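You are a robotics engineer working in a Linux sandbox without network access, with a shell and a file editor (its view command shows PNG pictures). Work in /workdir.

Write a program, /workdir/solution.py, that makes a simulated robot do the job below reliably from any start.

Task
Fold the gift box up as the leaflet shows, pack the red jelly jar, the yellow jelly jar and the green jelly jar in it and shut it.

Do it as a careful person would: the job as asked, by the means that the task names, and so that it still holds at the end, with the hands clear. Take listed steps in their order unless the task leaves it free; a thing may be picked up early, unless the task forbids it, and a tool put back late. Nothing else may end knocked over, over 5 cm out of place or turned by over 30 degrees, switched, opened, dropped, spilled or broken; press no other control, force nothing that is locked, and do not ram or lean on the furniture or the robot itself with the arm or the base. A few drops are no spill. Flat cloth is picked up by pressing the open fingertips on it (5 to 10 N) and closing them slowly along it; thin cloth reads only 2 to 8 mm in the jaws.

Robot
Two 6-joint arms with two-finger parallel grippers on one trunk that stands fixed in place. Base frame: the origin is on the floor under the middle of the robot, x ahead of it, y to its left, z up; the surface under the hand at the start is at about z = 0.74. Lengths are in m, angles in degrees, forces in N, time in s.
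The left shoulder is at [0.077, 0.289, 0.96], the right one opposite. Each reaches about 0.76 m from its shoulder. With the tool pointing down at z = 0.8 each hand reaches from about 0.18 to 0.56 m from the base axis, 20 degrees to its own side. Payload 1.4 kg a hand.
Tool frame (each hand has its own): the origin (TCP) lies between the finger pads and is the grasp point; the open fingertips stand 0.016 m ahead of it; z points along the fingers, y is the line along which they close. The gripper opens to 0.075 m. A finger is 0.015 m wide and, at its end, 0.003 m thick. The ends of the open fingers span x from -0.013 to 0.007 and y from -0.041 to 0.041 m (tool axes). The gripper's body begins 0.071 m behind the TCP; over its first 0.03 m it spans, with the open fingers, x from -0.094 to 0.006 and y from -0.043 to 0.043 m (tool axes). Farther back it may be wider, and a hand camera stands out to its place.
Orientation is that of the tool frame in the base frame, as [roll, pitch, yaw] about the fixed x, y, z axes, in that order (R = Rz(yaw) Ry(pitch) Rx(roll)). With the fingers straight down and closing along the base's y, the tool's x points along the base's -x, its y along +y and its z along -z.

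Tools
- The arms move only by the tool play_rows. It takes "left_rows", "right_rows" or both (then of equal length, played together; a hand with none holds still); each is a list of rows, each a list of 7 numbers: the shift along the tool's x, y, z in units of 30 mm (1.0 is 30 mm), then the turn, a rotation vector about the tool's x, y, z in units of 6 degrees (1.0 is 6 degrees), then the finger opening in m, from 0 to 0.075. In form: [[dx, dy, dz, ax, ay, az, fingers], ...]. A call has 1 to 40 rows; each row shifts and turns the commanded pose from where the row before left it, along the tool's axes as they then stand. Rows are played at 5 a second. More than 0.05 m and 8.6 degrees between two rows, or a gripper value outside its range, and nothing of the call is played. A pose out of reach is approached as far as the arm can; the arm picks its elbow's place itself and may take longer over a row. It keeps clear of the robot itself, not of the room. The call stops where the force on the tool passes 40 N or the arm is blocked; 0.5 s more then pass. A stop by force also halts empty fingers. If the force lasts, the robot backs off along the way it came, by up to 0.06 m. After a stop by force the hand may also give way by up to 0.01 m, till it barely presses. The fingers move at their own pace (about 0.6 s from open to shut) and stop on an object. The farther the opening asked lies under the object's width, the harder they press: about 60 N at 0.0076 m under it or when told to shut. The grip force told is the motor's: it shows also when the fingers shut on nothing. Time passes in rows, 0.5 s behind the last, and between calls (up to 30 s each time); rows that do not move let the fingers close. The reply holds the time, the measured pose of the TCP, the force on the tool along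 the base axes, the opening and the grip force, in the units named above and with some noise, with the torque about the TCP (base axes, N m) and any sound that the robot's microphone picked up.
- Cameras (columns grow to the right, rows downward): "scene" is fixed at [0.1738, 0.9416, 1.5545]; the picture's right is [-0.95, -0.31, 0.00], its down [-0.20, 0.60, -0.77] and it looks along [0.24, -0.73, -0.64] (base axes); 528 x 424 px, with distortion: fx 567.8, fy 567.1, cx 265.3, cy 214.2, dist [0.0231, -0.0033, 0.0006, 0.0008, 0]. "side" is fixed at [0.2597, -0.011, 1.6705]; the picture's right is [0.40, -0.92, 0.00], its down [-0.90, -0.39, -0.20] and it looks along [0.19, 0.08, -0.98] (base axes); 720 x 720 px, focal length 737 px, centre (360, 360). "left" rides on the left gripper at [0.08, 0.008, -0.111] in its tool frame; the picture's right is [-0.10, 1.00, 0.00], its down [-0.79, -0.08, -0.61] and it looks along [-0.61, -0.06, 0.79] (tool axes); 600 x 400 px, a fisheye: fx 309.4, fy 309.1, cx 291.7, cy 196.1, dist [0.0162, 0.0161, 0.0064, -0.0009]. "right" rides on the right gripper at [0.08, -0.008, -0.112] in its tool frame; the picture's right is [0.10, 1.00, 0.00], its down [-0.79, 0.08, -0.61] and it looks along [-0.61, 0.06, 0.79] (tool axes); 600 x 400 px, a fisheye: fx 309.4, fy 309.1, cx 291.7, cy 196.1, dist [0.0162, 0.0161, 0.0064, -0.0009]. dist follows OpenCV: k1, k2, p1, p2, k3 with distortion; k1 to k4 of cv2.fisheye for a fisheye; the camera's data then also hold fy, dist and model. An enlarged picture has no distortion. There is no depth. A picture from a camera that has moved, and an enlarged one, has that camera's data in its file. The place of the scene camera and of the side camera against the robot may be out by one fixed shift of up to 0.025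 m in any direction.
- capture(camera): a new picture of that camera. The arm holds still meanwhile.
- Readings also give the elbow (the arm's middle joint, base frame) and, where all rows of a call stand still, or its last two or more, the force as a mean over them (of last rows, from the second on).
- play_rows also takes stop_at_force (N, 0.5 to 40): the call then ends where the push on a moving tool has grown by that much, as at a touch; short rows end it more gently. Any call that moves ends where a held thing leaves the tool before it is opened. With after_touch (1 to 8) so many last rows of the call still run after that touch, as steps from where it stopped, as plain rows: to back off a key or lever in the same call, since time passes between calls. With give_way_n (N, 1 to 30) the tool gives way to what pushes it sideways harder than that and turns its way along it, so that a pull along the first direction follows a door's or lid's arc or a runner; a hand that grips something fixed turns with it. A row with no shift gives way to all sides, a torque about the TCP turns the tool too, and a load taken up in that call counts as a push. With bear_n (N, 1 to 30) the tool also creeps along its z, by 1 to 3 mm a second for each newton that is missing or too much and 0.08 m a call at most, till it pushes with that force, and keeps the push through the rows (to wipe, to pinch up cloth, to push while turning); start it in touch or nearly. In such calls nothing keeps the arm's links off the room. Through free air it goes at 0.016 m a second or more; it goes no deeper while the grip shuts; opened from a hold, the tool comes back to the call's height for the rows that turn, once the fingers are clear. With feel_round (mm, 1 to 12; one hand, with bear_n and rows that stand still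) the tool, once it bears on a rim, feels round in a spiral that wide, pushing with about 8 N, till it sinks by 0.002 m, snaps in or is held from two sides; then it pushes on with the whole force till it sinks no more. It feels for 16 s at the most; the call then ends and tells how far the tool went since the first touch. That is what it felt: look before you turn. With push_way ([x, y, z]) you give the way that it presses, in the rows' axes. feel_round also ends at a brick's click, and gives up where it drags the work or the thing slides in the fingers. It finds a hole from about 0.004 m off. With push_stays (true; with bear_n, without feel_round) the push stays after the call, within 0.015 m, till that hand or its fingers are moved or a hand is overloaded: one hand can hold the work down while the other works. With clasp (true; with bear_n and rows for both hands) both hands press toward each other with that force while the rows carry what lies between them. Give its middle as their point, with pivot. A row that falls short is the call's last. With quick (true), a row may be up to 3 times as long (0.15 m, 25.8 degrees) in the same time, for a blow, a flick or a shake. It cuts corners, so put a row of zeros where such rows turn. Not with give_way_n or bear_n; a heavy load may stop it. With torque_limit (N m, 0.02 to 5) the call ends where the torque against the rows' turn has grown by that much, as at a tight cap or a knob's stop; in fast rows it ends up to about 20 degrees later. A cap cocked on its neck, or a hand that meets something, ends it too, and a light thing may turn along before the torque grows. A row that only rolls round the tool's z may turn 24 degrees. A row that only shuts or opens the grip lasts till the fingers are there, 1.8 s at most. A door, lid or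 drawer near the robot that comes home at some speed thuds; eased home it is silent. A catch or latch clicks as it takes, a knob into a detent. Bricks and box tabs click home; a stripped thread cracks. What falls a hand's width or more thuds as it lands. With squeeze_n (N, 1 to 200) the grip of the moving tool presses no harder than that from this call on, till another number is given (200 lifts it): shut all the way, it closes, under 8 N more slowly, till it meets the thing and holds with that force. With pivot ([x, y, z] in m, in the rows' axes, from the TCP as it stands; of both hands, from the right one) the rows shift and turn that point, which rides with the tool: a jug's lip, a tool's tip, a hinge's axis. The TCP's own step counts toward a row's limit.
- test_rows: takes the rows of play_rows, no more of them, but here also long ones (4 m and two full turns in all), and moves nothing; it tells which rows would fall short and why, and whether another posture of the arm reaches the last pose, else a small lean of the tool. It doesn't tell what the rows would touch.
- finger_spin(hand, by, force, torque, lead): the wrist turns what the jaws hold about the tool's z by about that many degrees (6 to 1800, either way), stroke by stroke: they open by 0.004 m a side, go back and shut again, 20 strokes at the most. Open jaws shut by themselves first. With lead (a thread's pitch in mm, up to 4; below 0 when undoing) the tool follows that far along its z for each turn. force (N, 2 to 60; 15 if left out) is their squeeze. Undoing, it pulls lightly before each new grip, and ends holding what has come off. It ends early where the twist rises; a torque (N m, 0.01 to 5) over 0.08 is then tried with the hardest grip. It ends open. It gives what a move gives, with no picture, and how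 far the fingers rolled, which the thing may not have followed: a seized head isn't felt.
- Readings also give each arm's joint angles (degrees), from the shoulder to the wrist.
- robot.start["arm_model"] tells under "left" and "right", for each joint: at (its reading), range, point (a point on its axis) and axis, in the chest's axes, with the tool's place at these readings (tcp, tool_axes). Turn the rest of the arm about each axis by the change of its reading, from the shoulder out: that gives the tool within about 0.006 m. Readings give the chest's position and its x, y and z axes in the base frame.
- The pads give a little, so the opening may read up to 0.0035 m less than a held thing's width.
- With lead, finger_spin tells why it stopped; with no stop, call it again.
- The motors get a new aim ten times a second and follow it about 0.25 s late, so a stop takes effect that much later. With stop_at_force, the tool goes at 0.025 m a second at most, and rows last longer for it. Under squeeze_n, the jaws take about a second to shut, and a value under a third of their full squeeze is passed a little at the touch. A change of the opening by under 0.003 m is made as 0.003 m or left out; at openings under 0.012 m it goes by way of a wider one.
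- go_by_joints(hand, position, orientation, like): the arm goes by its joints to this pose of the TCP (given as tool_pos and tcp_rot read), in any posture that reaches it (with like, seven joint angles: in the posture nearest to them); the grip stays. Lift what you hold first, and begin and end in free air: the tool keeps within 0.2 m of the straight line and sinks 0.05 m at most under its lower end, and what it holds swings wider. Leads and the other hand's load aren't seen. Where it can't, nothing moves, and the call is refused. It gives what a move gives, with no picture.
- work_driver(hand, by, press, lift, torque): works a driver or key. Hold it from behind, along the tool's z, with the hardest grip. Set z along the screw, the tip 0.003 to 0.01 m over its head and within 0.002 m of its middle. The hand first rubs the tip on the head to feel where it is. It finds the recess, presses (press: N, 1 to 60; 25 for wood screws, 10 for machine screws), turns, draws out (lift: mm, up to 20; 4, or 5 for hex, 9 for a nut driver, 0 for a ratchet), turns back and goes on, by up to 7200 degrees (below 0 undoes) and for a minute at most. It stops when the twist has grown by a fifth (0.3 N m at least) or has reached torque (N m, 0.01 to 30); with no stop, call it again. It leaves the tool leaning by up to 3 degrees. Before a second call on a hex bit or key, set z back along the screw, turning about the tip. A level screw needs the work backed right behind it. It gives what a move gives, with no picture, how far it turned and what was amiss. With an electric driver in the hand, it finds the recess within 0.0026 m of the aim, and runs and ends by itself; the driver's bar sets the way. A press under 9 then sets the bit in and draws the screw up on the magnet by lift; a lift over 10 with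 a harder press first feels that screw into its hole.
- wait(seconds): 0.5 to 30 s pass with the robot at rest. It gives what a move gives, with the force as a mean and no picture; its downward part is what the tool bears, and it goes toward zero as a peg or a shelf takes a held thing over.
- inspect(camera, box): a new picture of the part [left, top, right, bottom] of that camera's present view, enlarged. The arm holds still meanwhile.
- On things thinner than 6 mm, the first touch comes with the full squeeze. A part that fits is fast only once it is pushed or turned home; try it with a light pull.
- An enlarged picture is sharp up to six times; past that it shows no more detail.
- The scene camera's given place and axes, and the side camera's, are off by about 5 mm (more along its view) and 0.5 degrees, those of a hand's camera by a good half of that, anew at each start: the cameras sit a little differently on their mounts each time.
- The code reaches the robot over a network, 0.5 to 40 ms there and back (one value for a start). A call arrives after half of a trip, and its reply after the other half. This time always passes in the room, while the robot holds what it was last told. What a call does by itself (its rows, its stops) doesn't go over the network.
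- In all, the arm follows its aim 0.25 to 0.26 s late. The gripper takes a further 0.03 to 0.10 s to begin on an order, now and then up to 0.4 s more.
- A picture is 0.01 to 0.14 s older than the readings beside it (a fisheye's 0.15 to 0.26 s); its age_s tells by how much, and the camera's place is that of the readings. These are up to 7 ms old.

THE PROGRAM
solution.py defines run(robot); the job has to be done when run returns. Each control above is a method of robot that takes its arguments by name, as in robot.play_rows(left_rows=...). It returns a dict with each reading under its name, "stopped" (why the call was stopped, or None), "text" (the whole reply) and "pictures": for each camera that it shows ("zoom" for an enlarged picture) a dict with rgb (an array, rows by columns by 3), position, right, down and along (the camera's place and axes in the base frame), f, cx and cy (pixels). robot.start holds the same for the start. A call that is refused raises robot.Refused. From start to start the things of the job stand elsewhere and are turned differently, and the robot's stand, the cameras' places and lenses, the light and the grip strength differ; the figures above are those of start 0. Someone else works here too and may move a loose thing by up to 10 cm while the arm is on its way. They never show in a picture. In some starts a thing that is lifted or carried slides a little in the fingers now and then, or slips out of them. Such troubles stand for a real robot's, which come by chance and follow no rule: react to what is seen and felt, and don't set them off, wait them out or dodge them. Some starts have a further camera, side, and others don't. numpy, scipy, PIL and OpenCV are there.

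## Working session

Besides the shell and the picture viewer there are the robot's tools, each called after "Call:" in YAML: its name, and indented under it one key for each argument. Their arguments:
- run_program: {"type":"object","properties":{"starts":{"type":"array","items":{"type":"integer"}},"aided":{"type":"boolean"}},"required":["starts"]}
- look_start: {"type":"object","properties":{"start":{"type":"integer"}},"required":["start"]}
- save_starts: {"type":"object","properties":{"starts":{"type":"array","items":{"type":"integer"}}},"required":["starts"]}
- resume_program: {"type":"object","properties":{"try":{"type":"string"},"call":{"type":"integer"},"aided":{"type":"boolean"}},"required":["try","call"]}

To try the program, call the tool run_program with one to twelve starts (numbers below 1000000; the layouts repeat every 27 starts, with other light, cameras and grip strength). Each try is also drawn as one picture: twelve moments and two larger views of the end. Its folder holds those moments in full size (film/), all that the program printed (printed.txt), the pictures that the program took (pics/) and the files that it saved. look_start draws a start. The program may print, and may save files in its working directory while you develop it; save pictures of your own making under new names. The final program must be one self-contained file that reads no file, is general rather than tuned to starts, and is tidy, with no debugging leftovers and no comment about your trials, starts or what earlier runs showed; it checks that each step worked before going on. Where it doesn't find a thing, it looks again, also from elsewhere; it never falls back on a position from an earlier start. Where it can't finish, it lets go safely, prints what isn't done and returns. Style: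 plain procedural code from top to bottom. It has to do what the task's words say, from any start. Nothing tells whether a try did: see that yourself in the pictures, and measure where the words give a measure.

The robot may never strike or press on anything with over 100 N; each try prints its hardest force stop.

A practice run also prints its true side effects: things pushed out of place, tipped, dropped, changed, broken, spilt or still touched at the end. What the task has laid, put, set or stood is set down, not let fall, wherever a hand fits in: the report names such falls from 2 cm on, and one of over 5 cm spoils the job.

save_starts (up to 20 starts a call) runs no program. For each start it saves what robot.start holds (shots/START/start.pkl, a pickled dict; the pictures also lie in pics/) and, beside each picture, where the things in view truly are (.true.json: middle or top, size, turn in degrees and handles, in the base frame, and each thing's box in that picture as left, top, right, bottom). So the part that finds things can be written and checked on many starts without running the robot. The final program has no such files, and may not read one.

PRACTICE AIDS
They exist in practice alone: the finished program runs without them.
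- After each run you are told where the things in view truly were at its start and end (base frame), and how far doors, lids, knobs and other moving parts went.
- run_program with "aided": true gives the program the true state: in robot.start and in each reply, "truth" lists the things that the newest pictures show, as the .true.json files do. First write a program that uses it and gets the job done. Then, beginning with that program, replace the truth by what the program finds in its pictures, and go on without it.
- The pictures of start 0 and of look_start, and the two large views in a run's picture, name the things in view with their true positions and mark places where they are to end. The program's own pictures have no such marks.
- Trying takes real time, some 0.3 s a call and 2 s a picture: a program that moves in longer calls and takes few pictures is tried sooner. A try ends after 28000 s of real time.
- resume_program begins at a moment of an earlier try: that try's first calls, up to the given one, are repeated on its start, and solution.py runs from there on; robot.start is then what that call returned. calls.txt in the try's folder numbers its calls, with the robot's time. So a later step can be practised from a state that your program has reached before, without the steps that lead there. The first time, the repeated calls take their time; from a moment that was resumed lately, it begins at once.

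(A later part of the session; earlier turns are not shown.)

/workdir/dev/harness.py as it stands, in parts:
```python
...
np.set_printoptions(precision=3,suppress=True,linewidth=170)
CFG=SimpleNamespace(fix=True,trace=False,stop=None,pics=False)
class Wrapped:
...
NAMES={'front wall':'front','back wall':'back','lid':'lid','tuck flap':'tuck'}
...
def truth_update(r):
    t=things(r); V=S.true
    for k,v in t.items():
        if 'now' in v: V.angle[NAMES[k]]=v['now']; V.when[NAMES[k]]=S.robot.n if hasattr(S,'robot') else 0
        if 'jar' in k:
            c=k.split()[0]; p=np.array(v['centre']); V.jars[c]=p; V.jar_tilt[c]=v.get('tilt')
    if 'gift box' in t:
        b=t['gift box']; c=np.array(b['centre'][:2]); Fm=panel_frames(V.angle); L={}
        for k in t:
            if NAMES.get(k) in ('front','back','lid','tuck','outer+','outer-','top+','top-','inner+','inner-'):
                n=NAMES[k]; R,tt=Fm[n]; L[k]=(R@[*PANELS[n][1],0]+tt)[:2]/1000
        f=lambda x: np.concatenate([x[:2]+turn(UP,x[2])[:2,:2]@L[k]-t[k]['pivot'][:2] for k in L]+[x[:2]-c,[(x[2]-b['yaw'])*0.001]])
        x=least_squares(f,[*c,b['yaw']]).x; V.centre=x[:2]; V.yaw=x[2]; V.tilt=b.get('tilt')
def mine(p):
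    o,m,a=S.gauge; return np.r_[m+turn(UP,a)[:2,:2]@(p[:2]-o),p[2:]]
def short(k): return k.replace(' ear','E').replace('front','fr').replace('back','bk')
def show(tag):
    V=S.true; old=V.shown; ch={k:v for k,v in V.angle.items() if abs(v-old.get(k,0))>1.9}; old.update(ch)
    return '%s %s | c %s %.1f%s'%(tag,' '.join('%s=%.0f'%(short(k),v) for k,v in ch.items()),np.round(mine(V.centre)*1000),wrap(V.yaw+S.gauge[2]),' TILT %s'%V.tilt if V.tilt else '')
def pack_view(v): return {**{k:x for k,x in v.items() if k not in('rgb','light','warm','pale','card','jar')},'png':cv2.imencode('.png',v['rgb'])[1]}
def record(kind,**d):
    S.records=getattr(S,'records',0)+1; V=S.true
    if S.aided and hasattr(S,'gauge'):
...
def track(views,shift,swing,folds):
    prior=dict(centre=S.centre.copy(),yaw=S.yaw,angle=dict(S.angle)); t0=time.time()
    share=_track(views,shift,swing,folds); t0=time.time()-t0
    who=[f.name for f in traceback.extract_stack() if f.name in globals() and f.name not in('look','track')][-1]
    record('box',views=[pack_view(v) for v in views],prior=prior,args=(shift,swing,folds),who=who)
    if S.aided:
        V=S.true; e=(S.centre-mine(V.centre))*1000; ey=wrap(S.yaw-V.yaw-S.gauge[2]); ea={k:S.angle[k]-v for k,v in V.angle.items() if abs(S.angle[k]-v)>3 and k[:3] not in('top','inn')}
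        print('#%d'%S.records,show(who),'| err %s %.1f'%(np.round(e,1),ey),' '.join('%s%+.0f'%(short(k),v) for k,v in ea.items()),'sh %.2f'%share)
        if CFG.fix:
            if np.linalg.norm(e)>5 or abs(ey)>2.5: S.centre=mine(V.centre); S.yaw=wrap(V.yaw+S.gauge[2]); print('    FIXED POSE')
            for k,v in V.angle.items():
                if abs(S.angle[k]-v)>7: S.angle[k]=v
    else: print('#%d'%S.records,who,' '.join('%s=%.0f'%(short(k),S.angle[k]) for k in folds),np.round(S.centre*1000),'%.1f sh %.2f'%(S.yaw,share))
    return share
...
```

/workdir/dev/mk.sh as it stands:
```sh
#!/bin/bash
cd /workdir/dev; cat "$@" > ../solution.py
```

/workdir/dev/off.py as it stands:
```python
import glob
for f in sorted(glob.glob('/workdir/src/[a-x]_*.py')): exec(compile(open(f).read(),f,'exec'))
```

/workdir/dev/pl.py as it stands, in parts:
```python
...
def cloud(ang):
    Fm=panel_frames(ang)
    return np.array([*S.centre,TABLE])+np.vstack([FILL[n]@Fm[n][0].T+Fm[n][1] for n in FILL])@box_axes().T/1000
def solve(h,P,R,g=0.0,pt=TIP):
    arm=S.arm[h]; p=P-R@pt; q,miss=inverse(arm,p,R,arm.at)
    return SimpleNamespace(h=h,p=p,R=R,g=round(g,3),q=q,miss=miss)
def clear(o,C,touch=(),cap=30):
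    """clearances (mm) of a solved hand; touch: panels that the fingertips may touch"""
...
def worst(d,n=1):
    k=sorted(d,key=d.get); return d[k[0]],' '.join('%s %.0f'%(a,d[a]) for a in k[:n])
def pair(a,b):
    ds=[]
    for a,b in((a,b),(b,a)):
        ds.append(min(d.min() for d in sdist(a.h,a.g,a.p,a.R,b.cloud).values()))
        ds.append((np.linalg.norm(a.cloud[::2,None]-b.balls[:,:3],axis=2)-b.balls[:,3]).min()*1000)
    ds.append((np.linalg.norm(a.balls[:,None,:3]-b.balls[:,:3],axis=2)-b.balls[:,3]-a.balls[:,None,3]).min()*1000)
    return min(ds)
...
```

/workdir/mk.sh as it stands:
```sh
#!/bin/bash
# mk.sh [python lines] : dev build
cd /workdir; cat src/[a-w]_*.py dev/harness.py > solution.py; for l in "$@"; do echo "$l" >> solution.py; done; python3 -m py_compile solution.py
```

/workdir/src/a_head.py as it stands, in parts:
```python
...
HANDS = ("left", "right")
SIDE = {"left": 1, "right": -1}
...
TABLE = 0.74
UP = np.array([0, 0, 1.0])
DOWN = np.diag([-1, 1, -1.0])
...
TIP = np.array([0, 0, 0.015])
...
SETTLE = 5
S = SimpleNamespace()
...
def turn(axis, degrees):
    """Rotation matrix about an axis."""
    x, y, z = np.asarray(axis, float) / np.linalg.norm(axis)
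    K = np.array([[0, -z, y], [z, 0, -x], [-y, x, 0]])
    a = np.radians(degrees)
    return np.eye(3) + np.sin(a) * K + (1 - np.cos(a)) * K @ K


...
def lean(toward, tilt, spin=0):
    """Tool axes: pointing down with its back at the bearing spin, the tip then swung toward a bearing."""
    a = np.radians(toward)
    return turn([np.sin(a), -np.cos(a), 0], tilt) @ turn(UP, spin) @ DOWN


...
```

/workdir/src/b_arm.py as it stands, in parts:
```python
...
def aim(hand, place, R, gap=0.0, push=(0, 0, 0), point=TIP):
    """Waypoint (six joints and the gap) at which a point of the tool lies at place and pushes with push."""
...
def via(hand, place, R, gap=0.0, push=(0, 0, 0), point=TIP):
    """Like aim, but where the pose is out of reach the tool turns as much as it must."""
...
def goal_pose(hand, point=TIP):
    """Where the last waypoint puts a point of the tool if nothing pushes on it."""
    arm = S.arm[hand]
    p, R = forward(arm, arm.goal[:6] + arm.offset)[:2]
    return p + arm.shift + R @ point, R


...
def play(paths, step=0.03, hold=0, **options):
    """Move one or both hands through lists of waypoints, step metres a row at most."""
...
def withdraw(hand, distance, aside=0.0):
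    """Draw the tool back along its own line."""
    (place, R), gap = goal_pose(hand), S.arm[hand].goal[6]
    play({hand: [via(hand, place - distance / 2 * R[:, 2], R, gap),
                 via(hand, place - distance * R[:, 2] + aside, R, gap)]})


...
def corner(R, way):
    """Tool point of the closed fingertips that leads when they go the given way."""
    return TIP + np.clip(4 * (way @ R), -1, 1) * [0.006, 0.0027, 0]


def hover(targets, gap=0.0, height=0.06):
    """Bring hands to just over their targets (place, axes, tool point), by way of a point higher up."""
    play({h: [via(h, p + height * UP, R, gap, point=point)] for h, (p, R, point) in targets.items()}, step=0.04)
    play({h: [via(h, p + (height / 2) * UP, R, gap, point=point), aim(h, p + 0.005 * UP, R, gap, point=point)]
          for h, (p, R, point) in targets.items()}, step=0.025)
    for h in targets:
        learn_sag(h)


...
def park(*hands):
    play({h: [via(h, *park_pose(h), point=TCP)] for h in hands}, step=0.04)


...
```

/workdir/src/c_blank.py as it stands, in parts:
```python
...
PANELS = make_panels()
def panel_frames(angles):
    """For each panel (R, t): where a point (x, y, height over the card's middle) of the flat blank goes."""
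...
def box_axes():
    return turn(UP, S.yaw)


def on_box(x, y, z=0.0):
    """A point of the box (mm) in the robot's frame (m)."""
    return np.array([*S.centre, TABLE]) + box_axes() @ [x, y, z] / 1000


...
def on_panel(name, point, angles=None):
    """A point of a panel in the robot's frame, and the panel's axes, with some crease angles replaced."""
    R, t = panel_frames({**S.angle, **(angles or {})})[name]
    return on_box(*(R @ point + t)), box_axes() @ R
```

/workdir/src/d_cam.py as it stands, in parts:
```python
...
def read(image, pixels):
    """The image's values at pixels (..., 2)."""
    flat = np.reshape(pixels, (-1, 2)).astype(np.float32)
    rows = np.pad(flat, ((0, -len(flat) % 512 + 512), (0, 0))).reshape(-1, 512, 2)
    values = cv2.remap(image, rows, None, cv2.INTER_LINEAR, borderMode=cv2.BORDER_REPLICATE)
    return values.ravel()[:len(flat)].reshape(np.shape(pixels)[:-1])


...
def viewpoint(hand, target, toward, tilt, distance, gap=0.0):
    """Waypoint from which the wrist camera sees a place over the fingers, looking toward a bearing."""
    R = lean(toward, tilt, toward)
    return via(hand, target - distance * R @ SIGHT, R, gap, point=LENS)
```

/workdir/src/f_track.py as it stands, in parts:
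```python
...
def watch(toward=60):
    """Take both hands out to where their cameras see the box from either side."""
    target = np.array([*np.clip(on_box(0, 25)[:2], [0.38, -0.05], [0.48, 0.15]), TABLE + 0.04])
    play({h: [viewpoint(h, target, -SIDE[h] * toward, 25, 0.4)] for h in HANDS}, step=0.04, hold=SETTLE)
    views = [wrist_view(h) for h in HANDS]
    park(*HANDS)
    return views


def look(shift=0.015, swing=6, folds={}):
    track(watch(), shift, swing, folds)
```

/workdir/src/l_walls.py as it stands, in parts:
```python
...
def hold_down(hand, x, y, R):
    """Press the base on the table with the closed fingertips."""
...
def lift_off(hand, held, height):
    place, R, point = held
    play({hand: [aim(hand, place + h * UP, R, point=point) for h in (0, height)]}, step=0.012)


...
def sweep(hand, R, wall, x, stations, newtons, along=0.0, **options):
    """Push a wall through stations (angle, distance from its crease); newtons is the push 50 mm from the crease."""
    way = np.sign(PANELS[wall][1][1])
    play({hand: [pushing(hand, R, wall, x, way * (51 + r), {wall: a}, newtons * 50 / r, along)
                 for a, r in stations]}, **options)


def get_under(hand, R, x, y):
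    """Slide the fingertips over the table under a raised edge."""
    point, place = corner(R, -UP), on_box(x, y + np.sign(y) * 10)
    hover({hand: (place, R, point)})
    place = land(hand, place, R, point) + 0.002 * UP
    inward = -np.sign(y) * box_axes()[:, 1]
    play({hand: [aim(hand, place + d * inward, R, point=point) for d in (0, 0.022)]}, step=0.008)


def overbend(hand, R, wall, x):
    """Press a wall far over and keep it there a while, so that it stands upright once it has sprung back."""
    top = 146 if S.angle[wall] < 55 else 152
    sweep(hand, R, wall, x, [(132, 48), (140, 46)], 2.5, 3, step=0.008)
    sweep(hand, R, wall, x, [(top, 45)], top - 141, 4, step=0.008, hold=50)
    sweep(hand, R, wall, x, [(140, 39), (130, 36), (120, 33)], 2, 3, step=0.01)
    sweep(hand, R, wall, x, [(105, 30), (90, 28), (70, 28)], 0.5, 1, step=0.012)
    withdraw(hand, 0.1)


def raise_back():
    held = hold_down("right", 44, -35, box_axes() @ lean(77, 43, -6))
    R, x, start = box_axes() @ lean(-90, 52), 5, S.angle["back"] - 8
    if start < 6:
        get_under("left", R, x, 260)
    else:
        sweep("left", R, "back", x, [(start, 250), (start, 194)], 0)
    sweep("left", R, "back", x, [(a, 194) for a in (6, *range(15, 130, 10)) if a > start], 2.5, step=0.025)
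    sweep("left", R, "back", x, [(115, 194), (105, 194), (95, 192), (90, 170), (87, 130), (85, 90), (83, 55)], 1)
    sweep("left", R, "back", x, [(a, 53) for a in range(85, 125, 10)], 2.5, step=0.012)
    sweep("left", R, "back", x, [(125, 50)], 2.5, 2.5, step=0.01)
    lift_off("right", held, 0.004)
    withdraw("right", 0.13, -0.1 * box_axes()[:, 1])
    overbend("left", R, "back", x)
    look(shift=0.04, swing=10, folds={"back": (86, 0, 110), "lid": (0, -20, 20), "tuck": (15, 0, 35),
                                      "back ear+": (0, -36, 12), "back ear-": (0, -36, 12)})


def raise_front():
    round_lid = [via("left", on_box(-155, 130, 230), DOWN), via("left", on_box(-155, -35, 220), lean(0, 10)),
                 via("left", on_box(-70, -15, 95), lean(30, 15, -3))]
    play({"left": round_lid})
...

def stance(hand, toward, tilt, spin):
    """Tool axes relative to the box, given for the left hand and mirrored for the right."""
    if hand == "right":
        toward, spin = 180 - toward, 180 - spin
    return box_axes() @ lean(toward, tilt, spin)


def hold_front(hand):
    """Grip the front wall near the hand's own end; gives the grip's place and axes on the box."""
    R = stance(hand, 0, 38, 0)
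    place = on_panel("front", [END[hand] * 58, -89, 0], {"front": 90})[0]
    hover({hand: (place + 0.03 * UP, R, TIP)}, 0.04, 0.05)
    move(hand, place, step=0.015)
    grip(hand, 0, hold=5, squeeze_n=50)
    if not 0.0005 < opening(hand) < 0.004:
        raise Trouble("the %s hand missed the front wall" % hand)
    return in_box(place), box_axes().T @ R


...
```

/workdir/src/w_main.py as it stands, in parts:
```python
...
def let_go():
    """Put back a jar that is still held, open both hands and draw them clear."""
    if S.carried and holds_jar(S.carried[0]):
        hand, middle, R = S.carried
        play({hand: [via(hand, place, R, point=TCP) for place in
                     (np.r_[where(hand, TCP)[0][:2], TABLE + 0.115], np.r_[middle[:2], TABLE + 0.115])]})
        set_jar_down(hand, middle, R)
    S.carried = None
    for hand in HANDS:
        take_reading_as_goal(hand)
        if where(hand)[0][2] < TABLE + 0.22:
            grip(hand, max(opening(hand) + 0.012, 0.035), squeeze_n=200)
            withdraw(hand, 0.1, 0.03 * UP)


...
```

View /tmp/s.jpg

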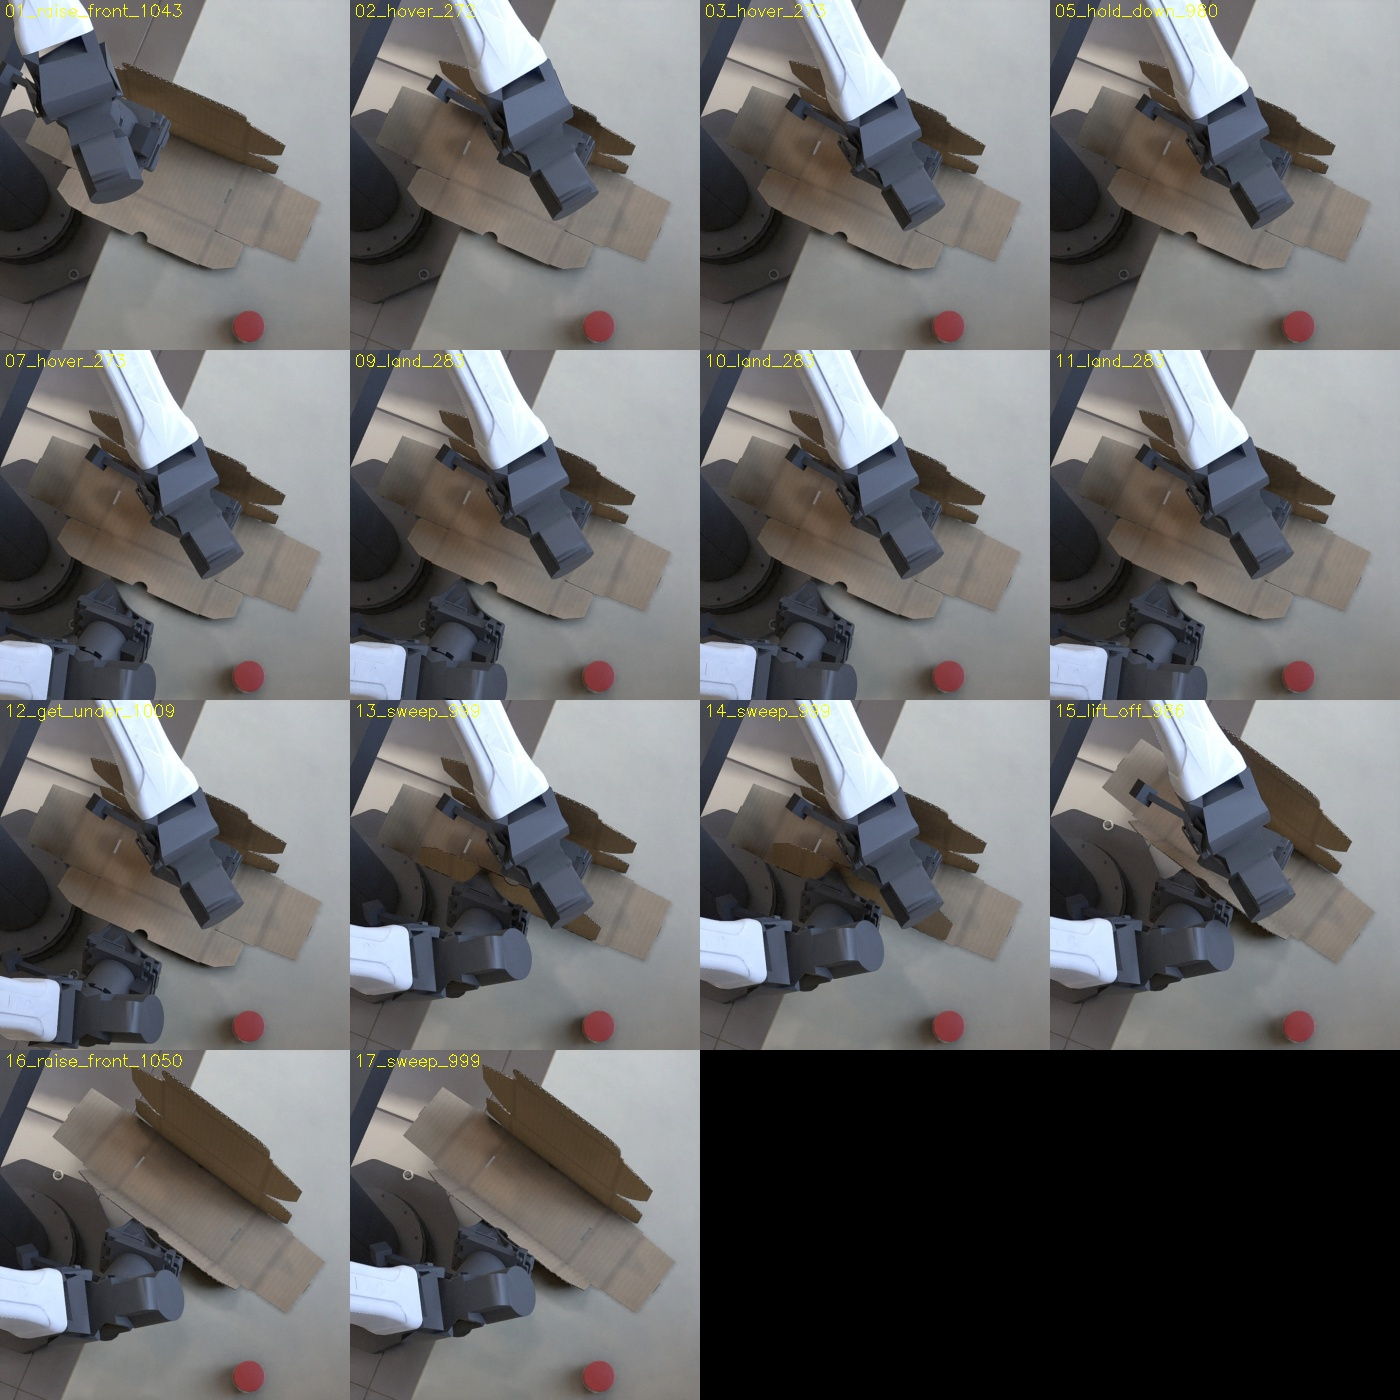

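```bash
cd /workdir; cat dev/pl.py | cut -c1-240 | head -70; echo ------; cat dev/pl2.py | cut -c1-240 | head -50
```

```text
exec(open('/workdir/dev/off.py').read())
from scipy.spatial import ConvexHull
import functools, itertools
_s=pickle.load(open('/workdir/shots/19/start.pkl','rb')); S.reading=_s
S.arm={h:make_arm(_s,h) for h in HANDS}
for h in HANDS: S.arm[h].goal=np.r_[S.arm[h].at,0]; S.arm[h].shift=np.zeros(3)
S.angle={}
exec(open('/workdir/dev/geo.py').read().split('MID = 0.8')[1].split('def fill')[1].join(['def fill','']))
@functools.lru_cache(None)
def hulls(hand,g):
    return {k:(v,np.unique(np.round(ConvexHull(v).equations,5),axis=0)) for k,v in hand_parts(hand,g).items()}
def link_balls(arm,q):
    p,R,pts,ax=forward(arm,q); B=[]
    def cap(a,b,r):
        n=int(np.linalg.norm(b-a)/0.025)+2
        B.append(np.c_[np.linspace(a,b,n),np.full(n,r)])
    cap(pts[1],pts[2],0.04); cap(pts[2],pts[3],0.04)
    cap(pts[3]-0.02*ax[3],pts[3]+0.02*ax[3],0.04)
    cap(pts[3],pts[4],0.036); cap(pts[4],pts[4]-ax[4]*0.04,0.035)
    return np.vstack(B)
@functools.lru_cache(None)
def hand_cloud(hand,g):
    out=[]
    for k,(v,_) in hulls(hand,g).items():
        for s in ConvexHull(v).simplices:
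            a,b,c=v[s]; n=int(max(np.linalg.norm(a-b),np.linalg.norm(a-c),np.linalg.norm(c-b))/14)+1
            out+= [a+(b-a)*i/n+(c-a)*j/n for i in range(n+1) for j in range(n+1-i)]
    out=np.array(out); _,i=np.unique(np.round(out/10),axis=0,return_index=True)
    return np.vstack([out[i]]+[v for v,_ in hulls(hand,g).values()])
def sdist(hand,g,p,R,P):
    L=(P-p)@R*1000
    return {k:(L@e[:,:3].T+e[:,3]).max(1) for k,(v,e) in hulls(hand,g).items()}
FILL={n:fill(p[3],7.0) for n,p in PANELS.items()}
FN=np.concatenate([[n]*len(v) for n,v in FILL.items()])
def cloud(ang):
    Fm=panel_frames(ang)
    return np.array([*S.centre,TABLE])+np.vstack([FILL[n]@Fm[n][0].T+Fm[n][1] for n in FILL])@box_axes().T/1000
def solve(h,P,R,g=0.0,pt=TIP):
    arm=S.arm[h]; p=P-R@pt; q,miss=inverse(arm,p,R,arm.at)
    return SimpleNamespace(h=h,p=p,R=R,g=round(g,3),q=q,miss=miss)
def clear(o,C,touch=(),cap=30):
    """clearances (mm) of a solved hand; touch: panels that the fingertips may touch"""
    arm=S.arm[o.h]; out={}
    if o.miss>1e-3: return {'MISS':-100-o.miss*1000}
    m=np.degrees(np.minimum(o.q-arm.range[:,0],arm.range[:,1]-o.q)); m[2]-=15
    out['q%d'%(m.argmin()+1)]=m.min()
    o.balls=link_balls(arm,o.q); o.cloud=o.p+hand_cloud(o.h,o.g)/1000@o.R.T
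    for k,(v,_) in hulls(o.h,o.g).items():
        if k[:3] not in('tip','mid'): out[k+'/table']=(o.p[2]+v@o.R[2]/1000).min()*1000-740
    Pb=np.vstack([np.c_[o.cloud,np.zeros(len(o.cloud))],o.balls[8:]]); out['BODY']=(np.maximum(Pb[:,0]-0.15,Pb[:,2]-0.895)-Pb[:,3]).min()*1000
    near=np.linalg.norm(C-o.p+o.R[:,2]*0.08,axis=1)<0.19; free=~np.isin(FN[near],touch)
    if near.any():
        for k,d in sdist(o.h,o.g,o.p,o.R,C[near]).items():
            if k[:3]=='tip': d=np.where(free,d+4,np.where(d<-2.5,d+2.5,99))
            if k[:3]=='mid': d=np.where(free,d+2,d+6)
            i=d.argmin(); out[k+'/'+FN[near][i]]=d[i]
    d=(np.linalg.norm(C[::3,None]-o.balls[10:,:3],axis=2)-o.balls[10:,3]).min(1)*1000; out['arm/'+FN[::3][d.argmin()]]=d.min()
    return out
def worst(d,n=1):
    k=sorted(d,key=d.get); return d[k[0]],' '.join('%s %.0f'%(a,d[a]) for a in k[:n])
def pair(a,b):
    ds=[]
    for a,b in((a,b),(b,a)):
        ds.append(min(d.min() for d in sdist(a.h,a.g,a.p,a.R,b.cloud).values()))
        ds.append((np.linalg.norm(a.cloud[::2,None]-b.balls[:,:3],axis=2)-b.balls[:,3]).min()*1000)
    ds.append((np.linalg.norm(a.balls[:,None,:3]-b.balls[:,:3],axis=2)-b.balls[:,3]-a.balls[:,None,3]).min()*1000)
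    return min(ds)
def draw(hands,ang,views=((0,90),(0,0),(-90,0),(-30,30)),size=350,span=0.5,tag=''):
    c,Rb=on_box(0,0),box_axes(); Fm=panel_frames(ang); faces=[]
    for n,(Q,t) in Fm.items():
------
exec(open('/workdir/dev/pl.py').read())
S.centre=np.array([0.42,0.03]); S.yaw=-90
base={'front':90,'back':89}
for e in '+-':
    for k in ('front ear','back ear','outer','top','inner'): base[k+e]=90
    base['wing'+e]=87
S.angle=base
def tuck_grip(hand,ang,phi,cam=1,r=16,x=66):
    e=-SIDE[hand]
    P,Q=on_panel('tuck',[e*x,208.7+r,0],ang); a=np.radians(phi)
    z=Q@[-e*np.cos(a),np.sin(a),0]; xx=cam*(Q@[e*np.sin(a),np.cos(a),0])
    return P,np.stack([xx,np.cross(z,xx),z],1)
def show_(h,sits,other=None,n=1):
    out=[]
    for s in sits:
        o=sv(h,s); w=worst(clear(o,s[4],s[5]),n)[1]
        if other is not None and o.miss<1e-3: w+=' P%.0f'%pair(o,other)
        out.append(w)
    return ' | '.join(out)
```

```bash
cd /workdir; sed -n '/^def hand_parts/,/^def [a-z_]*(/p' dev/geo.py | head -40; cat > /tmp/a.py <<'E'
exec(open('/workdir/dev/pl.py').read())
S.centre=np.array([0.42,0.04]); S.yaw=0
def C(**a): return cloud({'tuck':15,**a})
def pusher(R,x,a,r):
    P,Q=on_panel('front',[x,-51-r,-0.8],{'front':a}); return solve('right',P,R,0.0,corner(R,Q[:,2]))
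Cb=C(back=88,front=13); Cf={a:C(back=88,front=a) for a in (110,125,138,148)}
push={}
for x in (-45,-60,-75):
  for t,tl,sp in ((88,52,5),(70,52,-5),(70,45,-5),(88,45,5),(100,50,10),(60,50,-20),(88,52,-20),(88,52,30)):
    R=lean(t,tl,sp); o=[pusher(R,x,a,r) for a,r in ((25,50),(125,50),(148,45))]
    w=[worst(clear(p,C(back=88,front=a),('front',))) for p,a in zip(o,(25,125,148))]
    if min(v[0] for v in w)>-3: push[(x,t,tl,sp)]=o
    if x==-60: print(x,t,tl,sp,[v[1] for v in w])
res=[]
for hx in (0,20,40,60):
  for hy in (14,18,22,26):
    for t,tl in ((50,11),(45,15),(30,20),(45,20),(20,25),(70,12),(35,25)):
      for sp in (-25,-12,-3,8):
        R=lean(t,tl,sp); o=solve('left',on_box(hx,hy,1.6),R,0.0,corner(R,-UP))
        if o.miss>1e-3: continue
        w=min(worst(clear(o,c,('base',))) for c in (Cf[125],Cf[138],Cf[148]))
        res.append((w[0],w[1],hx,hy,t,tl,sp,o))
res.sort(key=lambda r:-r[0])
for r in res[:14]:
    ps=sorted([(min(pair(r[-1],p) for p in o[1:]),k) for k,o in push.items()],reverse=True)[:3]
    print(r[1:7],[(round(a),k) for a,k in ps])
E
time python3 /tmp/a.py
```

```text
def hand_parts(hand, g):
    """Convex parts of a gripper as corner lists (mm, tool frame)."""
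    def ring(z, x0, x1, y0, y1):
        return [(x, y, z) for x in (x0, x1) for y in (y0, y1)]
    parts = {}
    for s in (1, -1):
        def finger(z, x0, y0, y1):
            return ring(z, x0, 6.5, s * (g * 500 + y0), s * (g * 500 + y1))
        parts["tip%+d" % s] = finger(16, -6, 0, 2.7) + finger(-12, -33, 0.5, 7)
        parts["mid%+d" % s] = finger(-12, -33, 0.5, 7) + finger(-42, -62, 2, 20)
        parts["root%+d" % s] = finger(-42, -62, 2, 20) + finger(-54, -95, 3, 27) + finger(-68, -95, 3, 28)
    w = max(46, g * 500 + 30)
    parts["plate"] = ring(-66, -97, 7, -w, w) + ring(-90, -97, 7, -46, 46)
    parts["motor"] = [(-45 + 30 * np.cos(a), 30 * np.sin(a), z) for a in np.arange(8) * np.pi / 4 for z in (-90, -205)]
    parts["block"] = ring(-90, -95, -70, -17, 17) + ring(-111, -95, -70, -17, 17)
    y = 8 if hand == "left" else -8
    parts["stick"] = ring(-107, -16, 80, y - 6, y + 6) + ring(-122, -16, 80, y - 6, y + 6)
    parts["camera"] = ring(-106, 72, 105, y - 13, y + 13) + ring(-140, 72, 105, y - 13, y + 13)
    return {k: np.array(v, float) for k, v in parts.items()}
-60 88 52 5 ['mid+1/front ear- 22', 'tip+1/front ear- 26', 'tip+1/base 21']
-60 70 52 -5 ['mid+1/front ear- 19', 'mid+1/front 28', 'tip-1/base 22']
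-60 70 45 -5 ['mid+1/front ear- 19', 'mid+1/front 27', 'tip+1/base 21']
-60 88 45 5 ['mid+1/front ear- 22', 'tip+1/front ear- 25', 'tip+1/base 23']
-60 100 50 10 ['mid+1/front 21', 'tip+1/front ear- 21', 'tip+1/front ear- 22']
-60 60 50 -20 ['q3 15', 'q3 23', 'tip+1/base 22']
-60 88 52 -20 ['plate/table 9', 'tip-1/front ear- 22', 'plate/table 20']
-60 88 52 30 ['tip+1/front ear- 17', 'tip+1/front ear- 21', 'tip+1/base 21']
('root-1/front 6', 40, 18, 45, 20, -3) [(20, (-75, 60, 50, -20)), (18, (-60, 60, 50, -20)), (17, (-75, 70, 52, -5))]
('plate/lid 6', 20, 22, 45, 20, -12) [(19, (-75, 60, 50, -20)), (16, (-60, 60, 50, -20)), (12, (-75, 88, 52, -20))]
('root-1/front 6', 20, 18, 45, 20, -3) [(17, (-75, 60, 50, -20)), (13, (-60, 60, 50, -20)), (12, (-75, 88, 52, -20))]
('root-1/front 6', 60, 18, 45, 20, -3) [(25, (-75, 60, 50, -20)), (24, (-75, 70, 52, -5)), (21, (-60, 60, 50, -20))]
('root-1/front 6', 0, 18, 45, 20, -3) [(11, (-75, 60, 50, -20)), (9, (-75, 88, 52, -20)), (6, (-60, 88, 52, -20))]
('plate/lid 5', 0, 22, 45, 20, -12) [(12, (-75, 60, 50, -20)), (8, (-75, 88, 52, -20)), (7, (-60, 60, 50, -20))]
('plate/lid 5', 40, 22, 35, 25, -12) [(21, (-75, 60, 50, -20)), (17, (-60, 60, 50, -20)), (16, (-75, 70, 52, -5))]
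('plate/lid 5', 60, 22, 45, 20, -12) [(33, (-75, 60, 50, -20)), (27, (-60, 60, 50, -20)), (24, (-75, 70, 52, -5))]
('mid-1/front 5', 60, 14, 20, 25, -12) [(28, (-75, 60, 50, -20)), (23, (-60, 60, 50, -20)), (22, (-75, 70, 52, -5))]
('plate/lid 5', 40, 14, 20, 25, -12) [(22, (-75, 60, 50, -20)), (18, (-60, 60, 50, -20)), (14, (-75, 88, 52, -20))]
('plate/lid 5', 40, 22, 45, 20, -12) [(26, (-75, 60, 50, -20)), (21, (-60, 60, 50, -20)), (18, (-75, 70, 52, -5))]
('plate/lid 5', 20, 14, 20, 25, -12) [(16, (-75, 60, 50, -20)), (11, (-75, 88, 52, -20)), (9, (-60, 60, 50, -20))]
('plate/lid 5', 20, 22, 35, 25, -12) [(16, (-75, 60, 50, -20)), (10, (-60, 60, 50, -20)), (7, (-75, 88, 52, -20))]
('mid-1/front 5', 60, 14, 45, 15, -3) [(32, (-75, 60, 50, -20)), (30, (-75, 70, 52, -5)), (26, (-60, 60, 50, -20))]
real	0m10.960s
user	0m9.863s
sys	0m0.874s
```

```bash
cd /workdir; python3 - <<'E'
p='src/l_walls.py'; s=open(p).read()
old=s[s.index("def get_under"):s.index("def stance")]
new='''def get_under(hand, R, x, y):
    """Slide the fingertips over the table under a raised edge."""
    point, outward = corner(R, -UP), np.sign(y)
    hover({hand: (on_box(x, y + 12 * outward), R, point)})
    play({hand: [aim(hand, on_box(x, y + d * outward), R, point=point) for d in (12, -12)]}, step=0.008)


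def overbend(hand, R, wall, x):
    """Press a wall far over and keep it there a while, so that it stands upright once it has sprung back."""
    top = 146 if S.angle[wall] < 55 else 152
    sweep(hand, R, wall, x, [(140, 46)], 2.5, 4, step=0.008)
    sweep(hand, R, wall, x, [(top, 45)], top - 141, 4, step=0.008, hold=50)
    sweep(hand, R, wall, x, [(140, 39), (130, 36), (120, 33)], 2, 3, step=0.01)
    sweep(hand, R, wall, x, [(105, 30), (90, 28), (70, 28)], 0.5, 1, step=0.012)
    withdraw(hand, 0.1)


def raise_back():
    held = hold_down("right", 44, -35, box_axes() @ lean(77, 43, -6))
    R, x, start = box_axes() @ lean(-90, 52), 5, S.angle["back"] - 8
    if start < 6:
        get_under("left", R, x, 260)
    else:
        sweep("left", R, "back", x, [(start, 250), (start, 194)], 0)
    sweep("left", R, "back", x, [(a, 194) for a in (6, *range(15, 130, 10)) if a > start], 2.5, step=0.025)
    sweep("left", R, "back", x, [(115, 194), (105, 194), (95, 192), (90, 170), (87, 130), (85, 90), (83, 55)], 1)
    sweep("left", R, "back", x, [(a, 53) for a in range(85, 125, 10)], 2.5, step=0.012)
    sweep("left", R, "back", x, [(127, 50), (131, 48)], 2.5, 4, step=0.01)
    lift_off("right", held, 0.004)
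    withdraw("right", 0.13, -0.1 * box_axes()[:, 1])
    overbend("left", R, "back", x)
    look(shift=0.05, swing=16, folds={"back": (86, 0, 110), "lid": (0, -20, 20), "tuck": (15, 0, 35),
                                      "back ear+": (0, -36, 12), "back ear-": (0, -36, 12)})


def raise_front():
    round_lid = [via("left", on_box(-155, 130, 230), DOWN), via("left", on_box(-155, -35, 220), lean(0, 10)),
                 via("left", on_box(-50, -15, 95), lean(35, 20, -3))]
    play({"left": round_lid})
    held = hold_down("left", 45, 18, box_axes() @ lean(45, 20, -3))
    R, x = box_axes() @ lean(75, 52, -3), -60
    get_under("right", R, x, -107)
    sweep("right", R, "front", x, [(a, 50) for a in range(25, 135, 10)], 2.5, step=0.012)
    overbend("right", R, "front", x)
    park("right")
    lift_off("left", held, 0.07)
    play({"left": round_lid[::-1]})
    look(shift=0.03, swing=10, folds={"front": (86, 0, 110), "back": (S.angle["back"], 65, 100),
                                      "front ear+": (0, -36, 12), "front ear-": (0, -36, 12)})


'''
s=s.replace(old,new); open(p,'w').write(s)
E
./mk.sh
```

```text
(no output)
```

Call:
resume_program:
  try: "058_start19"
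  call: 188
  aided: true

```text
start 19: the program ran to its end; ended at 358 s after 61 calls; force stops 0; side effects: none; picture: runs/062_start19/film.png
truly, at the start (base frame, m): gift box middle [0.478, 0.036, 0.741], turned -84.0 degrees; red jelly jar middle [0.467, -0.251, 0.761], turned 82.0 degrees; gift box inside top [0.482, 0.036, 0.742], turned -84.0 degrees; yellow jelly jar middle [0.615, -0.329, 0.761], turned 88.0 degrees; green jelly jar middle [0.62, -0.232, 0.761], turned -156.0 degrees; gift box front wall middle [0.399, 0.027, 0.741], turned to 0.0 degrees (shut 90.0, open 0.0); gift box left front ear middle [0.389, 0.138, 0.741], turned to -0.0 degrees (shut 90.0, open 0.0); gift box right inner wall middle [0.497, -0.145, 0.741], turned to -0.0 degrees (shut 90.0, open 0.0); gift box right front ear middle [0.411, -0.083, 0.741], turned to -0.0 degrees (shut 90.0, open 0.0); gift box right wall top middle [0.493, -0.115, 0.741], turned to -0.0 degrees (shut 90.0, open 0.0); gift box right outer wall middle [0.49, -0.084, 0.741], turned to -0.0 degrees (shut 90.0, open 0.0); gift box left outer wall middle [0.466, 0.155, 0.741], turned to -0.0 degrees (shut 90.0, open 0.0); gift box left wall top middle [0.462, 0.186, 0.741], turned to -0.0 degrees (shut 90.0, open 0.0); gift box left inner wall middle [0.459, 0.216, 0.741], turned to -0.0 degrees (shut 90.0, open 0.0); gift box right back ear middle [0.567, -0.066, 0.741], turned to 0.0 degrees (shut 90.0, open 0.0); gift box back wall middle [0.558, 0.044, 0.741], turned to -0.0 degrees (shut 90.0, open 0.0)
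truly, at the end (base frame, m): gift box middle [0.392, -0.06, 0.741], turned 43.0 degrees; red jelly jar middle [0.578, -0.122, 0.761], turned 94.0 degrees; gift box inside top [0.389, -0.057, 0.742], turned 43.0 degrees; yellow jelly jar middle [0.615, -0.329, 0.761], turned 88.0 degrees; green jelly jar middle [0.62, -0.232, 0.761], turned -156.0 degrees; gift box left inner wall middle [0.26, -0.185, 0.74], turned to -0.0 degrees (shut 90.0, open 0.0); gift box left front ear middle [0.349, -0.175, 0.769], turned to -0.6 degrees (shut 90.0, open 0.0); gift box left lid wing middle [0.279, -0.092, 0.85], turned to 0.8 degrees (shut 90.0, open 0.0); gift box left wall top middle [0.282, -0.164, 0.74], turned to -0.0 degrees (shut 90.0, open 0.0); gift box left outer wall middle [0.305, -0.142, 0.741], turned to -1.0 degrees (shut 90.0, open 0.0); gift box left back ear middle [0.275, -0.098, 0.768], turned to -1.0 degrees (shut 90.0, open 0.0); gift box tuck flap middle [0.357, -0.023, 0.924], turned to 13.2 degrees (shut 90.0, open 0.0); gift box right lid wing middle [0.43, 0.052, 0.85], turned to 0.6 degrees (shut 90.0, open 0.0); gift box front wall middle [0.429, -0.099, 0.77], turned to 85.0 degrees (shut 90.0, open 0.0); gift box lid middle [0.354, -0.02, 0.849], turned to 1.5 degrees (shut 90.0, open 0.0); cross bar middle [0.508, 0.639, 0.748], turned 0.0 degrees
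truly, parts that move: gift box front wall turns from 90 (shut) to 0 (open) degrees: 0 at the start, 0 to 143.6 on the way, 85 at the end; gift box left front ear turns from 90 (shut) to 0 (open) degrees: -0 at the start, -11.5 to -0 on the way, -0.6 at the end; gift box right inner wall turns from 90 (shut) to 0 (open) degrees: -0 at the start, -0 to -0 on the way, -0 at the end; gift box right front ear turns from 90 (shut) to 0 (open) degrees: -0 at the start, -11.5 to 0.3 on the way, -0.6 at the end; gift box right wall top turns from 90 (shut) to 0 (open) degrees: -0 at the start, -0 to -0 on the way, 0 at the end; gift box right outer wall turns from 90 (shut) to 0 (open) degrees: -0 at the start, -0 to 0.1 on the way, 0.1 at the end; gift box left outer wall turns from 90 (shut) to 0 (open) degrees: -0 at the start, -2.5 to -0 on the way, -1 at the end; gift box left wall top turns from 90 (shut) to 0 (open) degrees: -0 at the start, -0 to -0 on the way, -0 at the end
resumed 058_start19_188 237.4_259.0_391.5_996.4_248.2_-395.3_994.0 237.4_259.0_391.2_996.1_248.2_-395.4_993.7
#23 raise_back bk=87 tuck=13 outer-=-2 | c [413.  45.] -1.6 | err [ 2.  -0.2] 0.2  sh 0.46
      @215 t291
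#24 raise_front fr=85 | c [413.  47.] -2.7 | err [2.1 1.1] 0.2  sh 0.55
      @239 t341
      @240 t342
Trying again, as the left hand missed the front wall.
   ! 246 close_sides:1515/let_go:1469/withdraw:252 ["left hand out of reach, approached as far as the arm can: row 2 (row 2: the arm would meet the robot's body; short by 0.017 m and 0.0 degrees)"]
NOT DONE: a move was cut short (out of reach) ['until', 'let_go', 'withdraw', 'play', 'play']
{'fr': 85, 'bk': 86, 'lid': 0, 'tuck': 13, 'frE+': -1, 'bkE+': 0, 'wing+': 1, 'outer+': 0, 'top+': 0, 'inner+': 0, 'frE-': -1, 'bkE-': -1, 'wing-': 1, 'outer-': -2, 'top-': 0, 'inner-': 0}
cpu 4 real 70
```

```bash
cd /workdir; python3 - <<'E'
def sub(p,a,b,n=1):
    s=open(p).read(); assert a in s,(p,a); open(p,'w').write(s.replace(a,b) if n==0 else s.replace(a,b,n))
sub('src/b_arm.py','def hover(','''def aloft(hand, place=None, R=None, gap=None):
    """Waypoint over a place, by default the hand's own, that is higher than the box's open lid."""
    here, axes = goal_pose(hand)
    place = here if place is None else place
    return via(hand, np.r_[place[:2], max(place[2], TABLE + 0.24)], axes if R is None else R,
               S.arm[hand].goal[6] if gap is None else gap)


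def hover(''')
sub('src/l_walls.py','''    hover({hand: (place + 0.03 * UP, R, TIP)}, 0.04, 0.05)
''','''    play({hand: [aloft(hand, place, R, 0.04)]}, step=0.04)
    hover({hand: (place + 0.03 * UP, R, TIP)}, 0.04, 0.05)
''')
sub('src/f_track.py','''    play({h: [viewpoint(h, target, -SIDE[h] * toward, 25, 0.4)] for h in HANDS}, step=0.04, hold=SETTLE)
''','''    play({h: [aloft(h), viewpoint(h, target, -SIDE[h] * toward, 25, 0.4)] for h in HANDS}, step=0.04, hold=SETTLE)
''')
sub('src/w_main.py','''            withdraw(hand, 0.1, 0.03 * UP)
''','''            withdraw(hand, 0.05)
            play({hand: [aloft(hand)]})
''')
E
./mk.sh
```

```text
(no output)
```

Call:
resume_program:
  try: "062_start19"
  call: 240
  aided: true

```text
start 19: the program ran to its end; ended at 708 s after 195 calls; force stops 0; side effects: none; picture: runs/063_start19/film.png
truly, at the start (base frame, m): gift box middle [0.478, 0.036, 0.741], turned -84.0 degrees; red jelly jar middle [0.467, -0.251, 0.761], turned 82.0 degrees; gift box inside top [0.482, 0.036, 0.742], turned -84.0 degrees; yellow jelly jar middle [0.615, -0.329, 0.761], turned 88.0 degrees; green jelly jar middle [0.62, -0.232, 0.761], turned -156.0 degrees; gift box front wall middle [0.399, 0.027, 0.741], turned to 0.0 degrees (shut 90.0, open 0.0); gift box left front ear middle [0.389, 0.138, 0.741], turned to -0.0 degrees (shut 90.0, open 0.0); gift box right inner wall middle [0.497, -0.145, 0.741], turned to -0.0 degrees (shut 90.0, open 0.0); gift box right front ear middle [0.411, -0.083, 0.741], turned to -0.0 degrees (shut 90.0, open 0.0); gift box right wall top middle [0.493, -0.115, 0.741], turned to -0.0 degrees (shut 90.0, open 0.0); gift box right outer wall middle [0.49,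 -0.084, 0.741], turned to -0.0 degrees (shut 90.0, open 0.0); gift box left outer wall middle [0.466, 0.155, 0.741], turned to -0.0 degrees (shut 90.0, open 0.0); gift box left wall top middle [0.462, 0.186, 0.741], turned to -0.0 degrees (shut 90.0, open 0.0); gift box left inner wall middle [0.459, 0.216, 0.741], turned to -0.0 degrees (shut 90.0, open 0.0); gift box right back ear middle [0.567, -0.066, 0.741], turned to 0.0 degrees (shut 90.0, open 0.0); gift box back wall middle [0.558, 0.044, 0.741], turned to -0.0 degrees (shut 90.0, open 0.0)
truly, at the end (base frame, m): gift box middle [0.417, 0.039, 0.741], turned -89.0 degrees; red jelly jar middle [0.578, -0.122, 0.761], turned 94.0 degrees; gift box inside top [0.421, 0.039, 0.742], turned -89.0 degrees; yellow jelly jar middle [0.615, -0.329, 0.761], turned 88.0 degrees; green jelly jar middle [0.62, -0.232, 0.761], turned -156.0 degrees; gift box left inner wall middle [0.415, 0.175, 0.796], turned to 60.2 degrees (shut 90.0, open 0.0); gift box left wall top middle [0.415, 0.184, 0.768], turned to 26.1 degrees (shut 90.0, open 0.0); gift box left lid wing middle [0.482, 0.144, 0.849], turned to 0.7 degrees (shut 90.0, open 0.0); gift box left front ear middle [0.385, 0.128, 0.77], turned to 88.8 degrees (shut 90.0, open 0.0); gift box left outer wall middle [0.415, 0.156, 0.754], turned to 25.4 degrees (shut 90.0, open 0.0); gift box left back ear middle [0.449, 0.132, 0.771], turned to 80.5 degrees (shut 90.0, open 0.0); gift box right inner wall middle [0.42, -0.143, 0.742], turned to -0.0 degrees (shut 90.0, open 0.0); gift box right wall top middle [0.42, -0.112, 0.742], turned to 0.0 degrees (shut 90.0, open 0.0); cross bar middle [0.508, 0.639, 0.748], turned 0.0 degrees; gift box tuck flap middle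 [0.489, 0.04, 0.923], turned to 13.0 degrees (shut 90.0, open 0.0); gift box right lid wing middle [0.485, -0.064, 0.849], turned to 0.5 degrees (shut 90.0, open 0.0)
truly, parts that move: gift box front wall turns from 90 (shut) to 0 (open) degrees: 0 at the start, 0 to 143.6 on the way, 85.7 at the end; gift box left front ear turns from 90 (shut) to 0 (open) degrees: -0 at the start, -11.5 to 167.9 on the way, 88.8 at the end; gift box right inner wall turns from 90 (shut) to 0 (open) degrees: -0 at the start, -0 to -0 on the way, -0 at the end; gift box right front ear turns from 90 (shut) to 0 (open) degrees: -0 at the start, -11.5 to 167.8 on the way, 88 at the end; gift box right wall top turns from 90 (shut) to 0 (open) degrees: -0 at the start, -0 to -0 on the way, 0 at the end; gift box right outer wall turns from 90 (shut) to 0 (open) degrees: -0 at the start, -0 to 3.2 on the way, 0.5 at the end; gift box left outer wall turns from 90 (shut) to 0 (open) degrees: -0 at the start, -2.5 to 90.4 on the way, 25.4 at the end; gift box left wall top turns from 90 (shut) to 0 (open) degrees: -0 at the start, -0 to 57.9 on the way, 26.1 at the end
resumed 062_start19_240 342.4_259.3_390.1_994.2_248.5_-396.0_993.0 342.4_259.1_390.0_994.1_248.5_-396.1_992.7
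#25 place_box  | c [423.  40.] -90.5 | err [-2.1 -0.8] 0.3  sh 0.57
      @254 t368
#26 fold_ears frE+=88 bkE+=82 outer-=0 | c [430.  41.] -89.2 | err [-10.1  -1. ] -0.6 bk-15 sh 0.60
    FIXED POSE
      @277 t413
#27 fold_ears frE-=89 | c [440.  40.] -88.7 | err [-10.1  -0. ] -0.6 bk-14 sh 0.55
    FIXED POSE
      @300 t458
#28 fold_ears frE-=70 bkE-=81 | c [451.  36.] -86.2 | err [-10.    1.2] -3.4 bk-8 sh 0.58
    FIXED POSE
      @318 t493
#29 fold_ears frE-=93 | c [458.  39.] -82.9 | err [-9.9  0.8] -3.3 bk-8 sh 0.56
    FIXED POSE
      @336 t526
#30 place_box  | c [427.  41.] -89.2 | err [-6.9 -0.7] -0.6 bk-9 sh 0.58
    FIXED POSE
      @350 t548
#31 roll_side frE-=90 outer-=52 top-=33 inner-=73 | c [434.  40.] -87.2 | err [-7.3  1.5] -2.4 bk-6 frE-+3 sh 0.60
    FIXED POSE
      @378 t601
#32 roll_side outer-=26 top-=28 inner-=64 | c [435.  42.] -86.9 | err [-4.6  0.2] -1.2 frE-+4 outer--14 sh 0.52
      @406 t654
#33 roll_side top-=26 inner-=60 | c [435.  41.] -87.1 | err [-5.8  0.7] -1.7 bk-4 frE-+4 outer--8 sh 0.53
    FIXED POSE
      @434 t707
NOT DONE: the left side wall is not locked ['run', 'close_sides', 'until']
{'fr': 85, 'bk': 86, 'lid': 0, 'tuck': 13, 'frE+': 88, 'bkE+': 82, 'wing+': 0, 'outer+': 0, 'top+': 0, 'inner+': 0, 'frE-': 89, 'bkE-': 80, 'wing-': 1, 'outer-': 25, 'top-': 26, 'inner-': 60}
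cpu 13 real 274
```

```bash
cd /workdir; python3 - <<'E'
def sub(p,a,b,n=1):
    s=open(p).read(); assert a in s,(p,a); open(p,'w').write(s.replace(a,b) if n==0 else s.replace(a,b,n))
p='dev/harness.py'
sub(p,"fix=True","fix=False")
s=open(p).read()
old=s[s.index("    if 'gift box' in t:"):s.index("def mine(p)")]
new='''    if 'gift box' in t:
        b=t['gift box']; c=np.array(b['centre'][:2]); fresh={NAMES[k] for k in t if k in NAMES}
        def chain(n): return [] if PANELS[n][0]=='base' else [PANELS[n][0]]+chain(PANELS[n][0])
        parts=[k for k in t if k in NAMES and 'pivot' in t[k]]
        free=sorted({a for k in parts for a in chain(NAMES[k])}-fresh)
        def f(x):
            Fm=panel_frames({**V.angle,**dict(zip(free,x[3:]))}); out=[x[:2]-c,[(x[2]-b['yaw'])*0.001],(x[3:]-[V.angle[n] for n in free])*2e-5]
            for k in parts:
                n=NAMES[k]; R,tt=Fm[n]; Q=turn(UP,x[2]); p=Q@(R@[*PANELS[n][1],0]+tt)/1000+[*x[:2],TABLE]; ax=Q@R@[*PANELS[n][2],0]; d=p-t[k]['pivot']
                out.append(d-ax*(d@ax))
            return np.concatenate(out)
        x=least_squares(f,[*c,b['yaw'],*[V.angle[n] for n in free]],x_scale=[.001,.001,1]+[1]*len(free)).x; V.centre=x[:2]; V.yaw=x[2]; V.tilt=b.get('tilt')
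        for n,a in zip(free,x[3:]):
            if abs(a-V.angle[n])>2: V.angle[n]=a
            V.when[n]=S.robot.n if hasattr(S,'robot') else 0
'''
s=s.replace(old,new)
s=s.replace("if abs(S.angle[k]-v)>3 and k[:3] not in('top','inn')}","if abs(S.angle[k]-v)>3 and S.robot.n-V.when.get(k,-9)<5}")
s=s.replace("show(who),'| err","show(who),'| stale',' '.join('%s=%.0f'%(short(k),S.angle[k]) for k in folds if S.robot.n-V.when.get(k,-9)>=5),'| err")
open(p,'w').write(s)
E
./mk.sh
```

```text
(no output)
```

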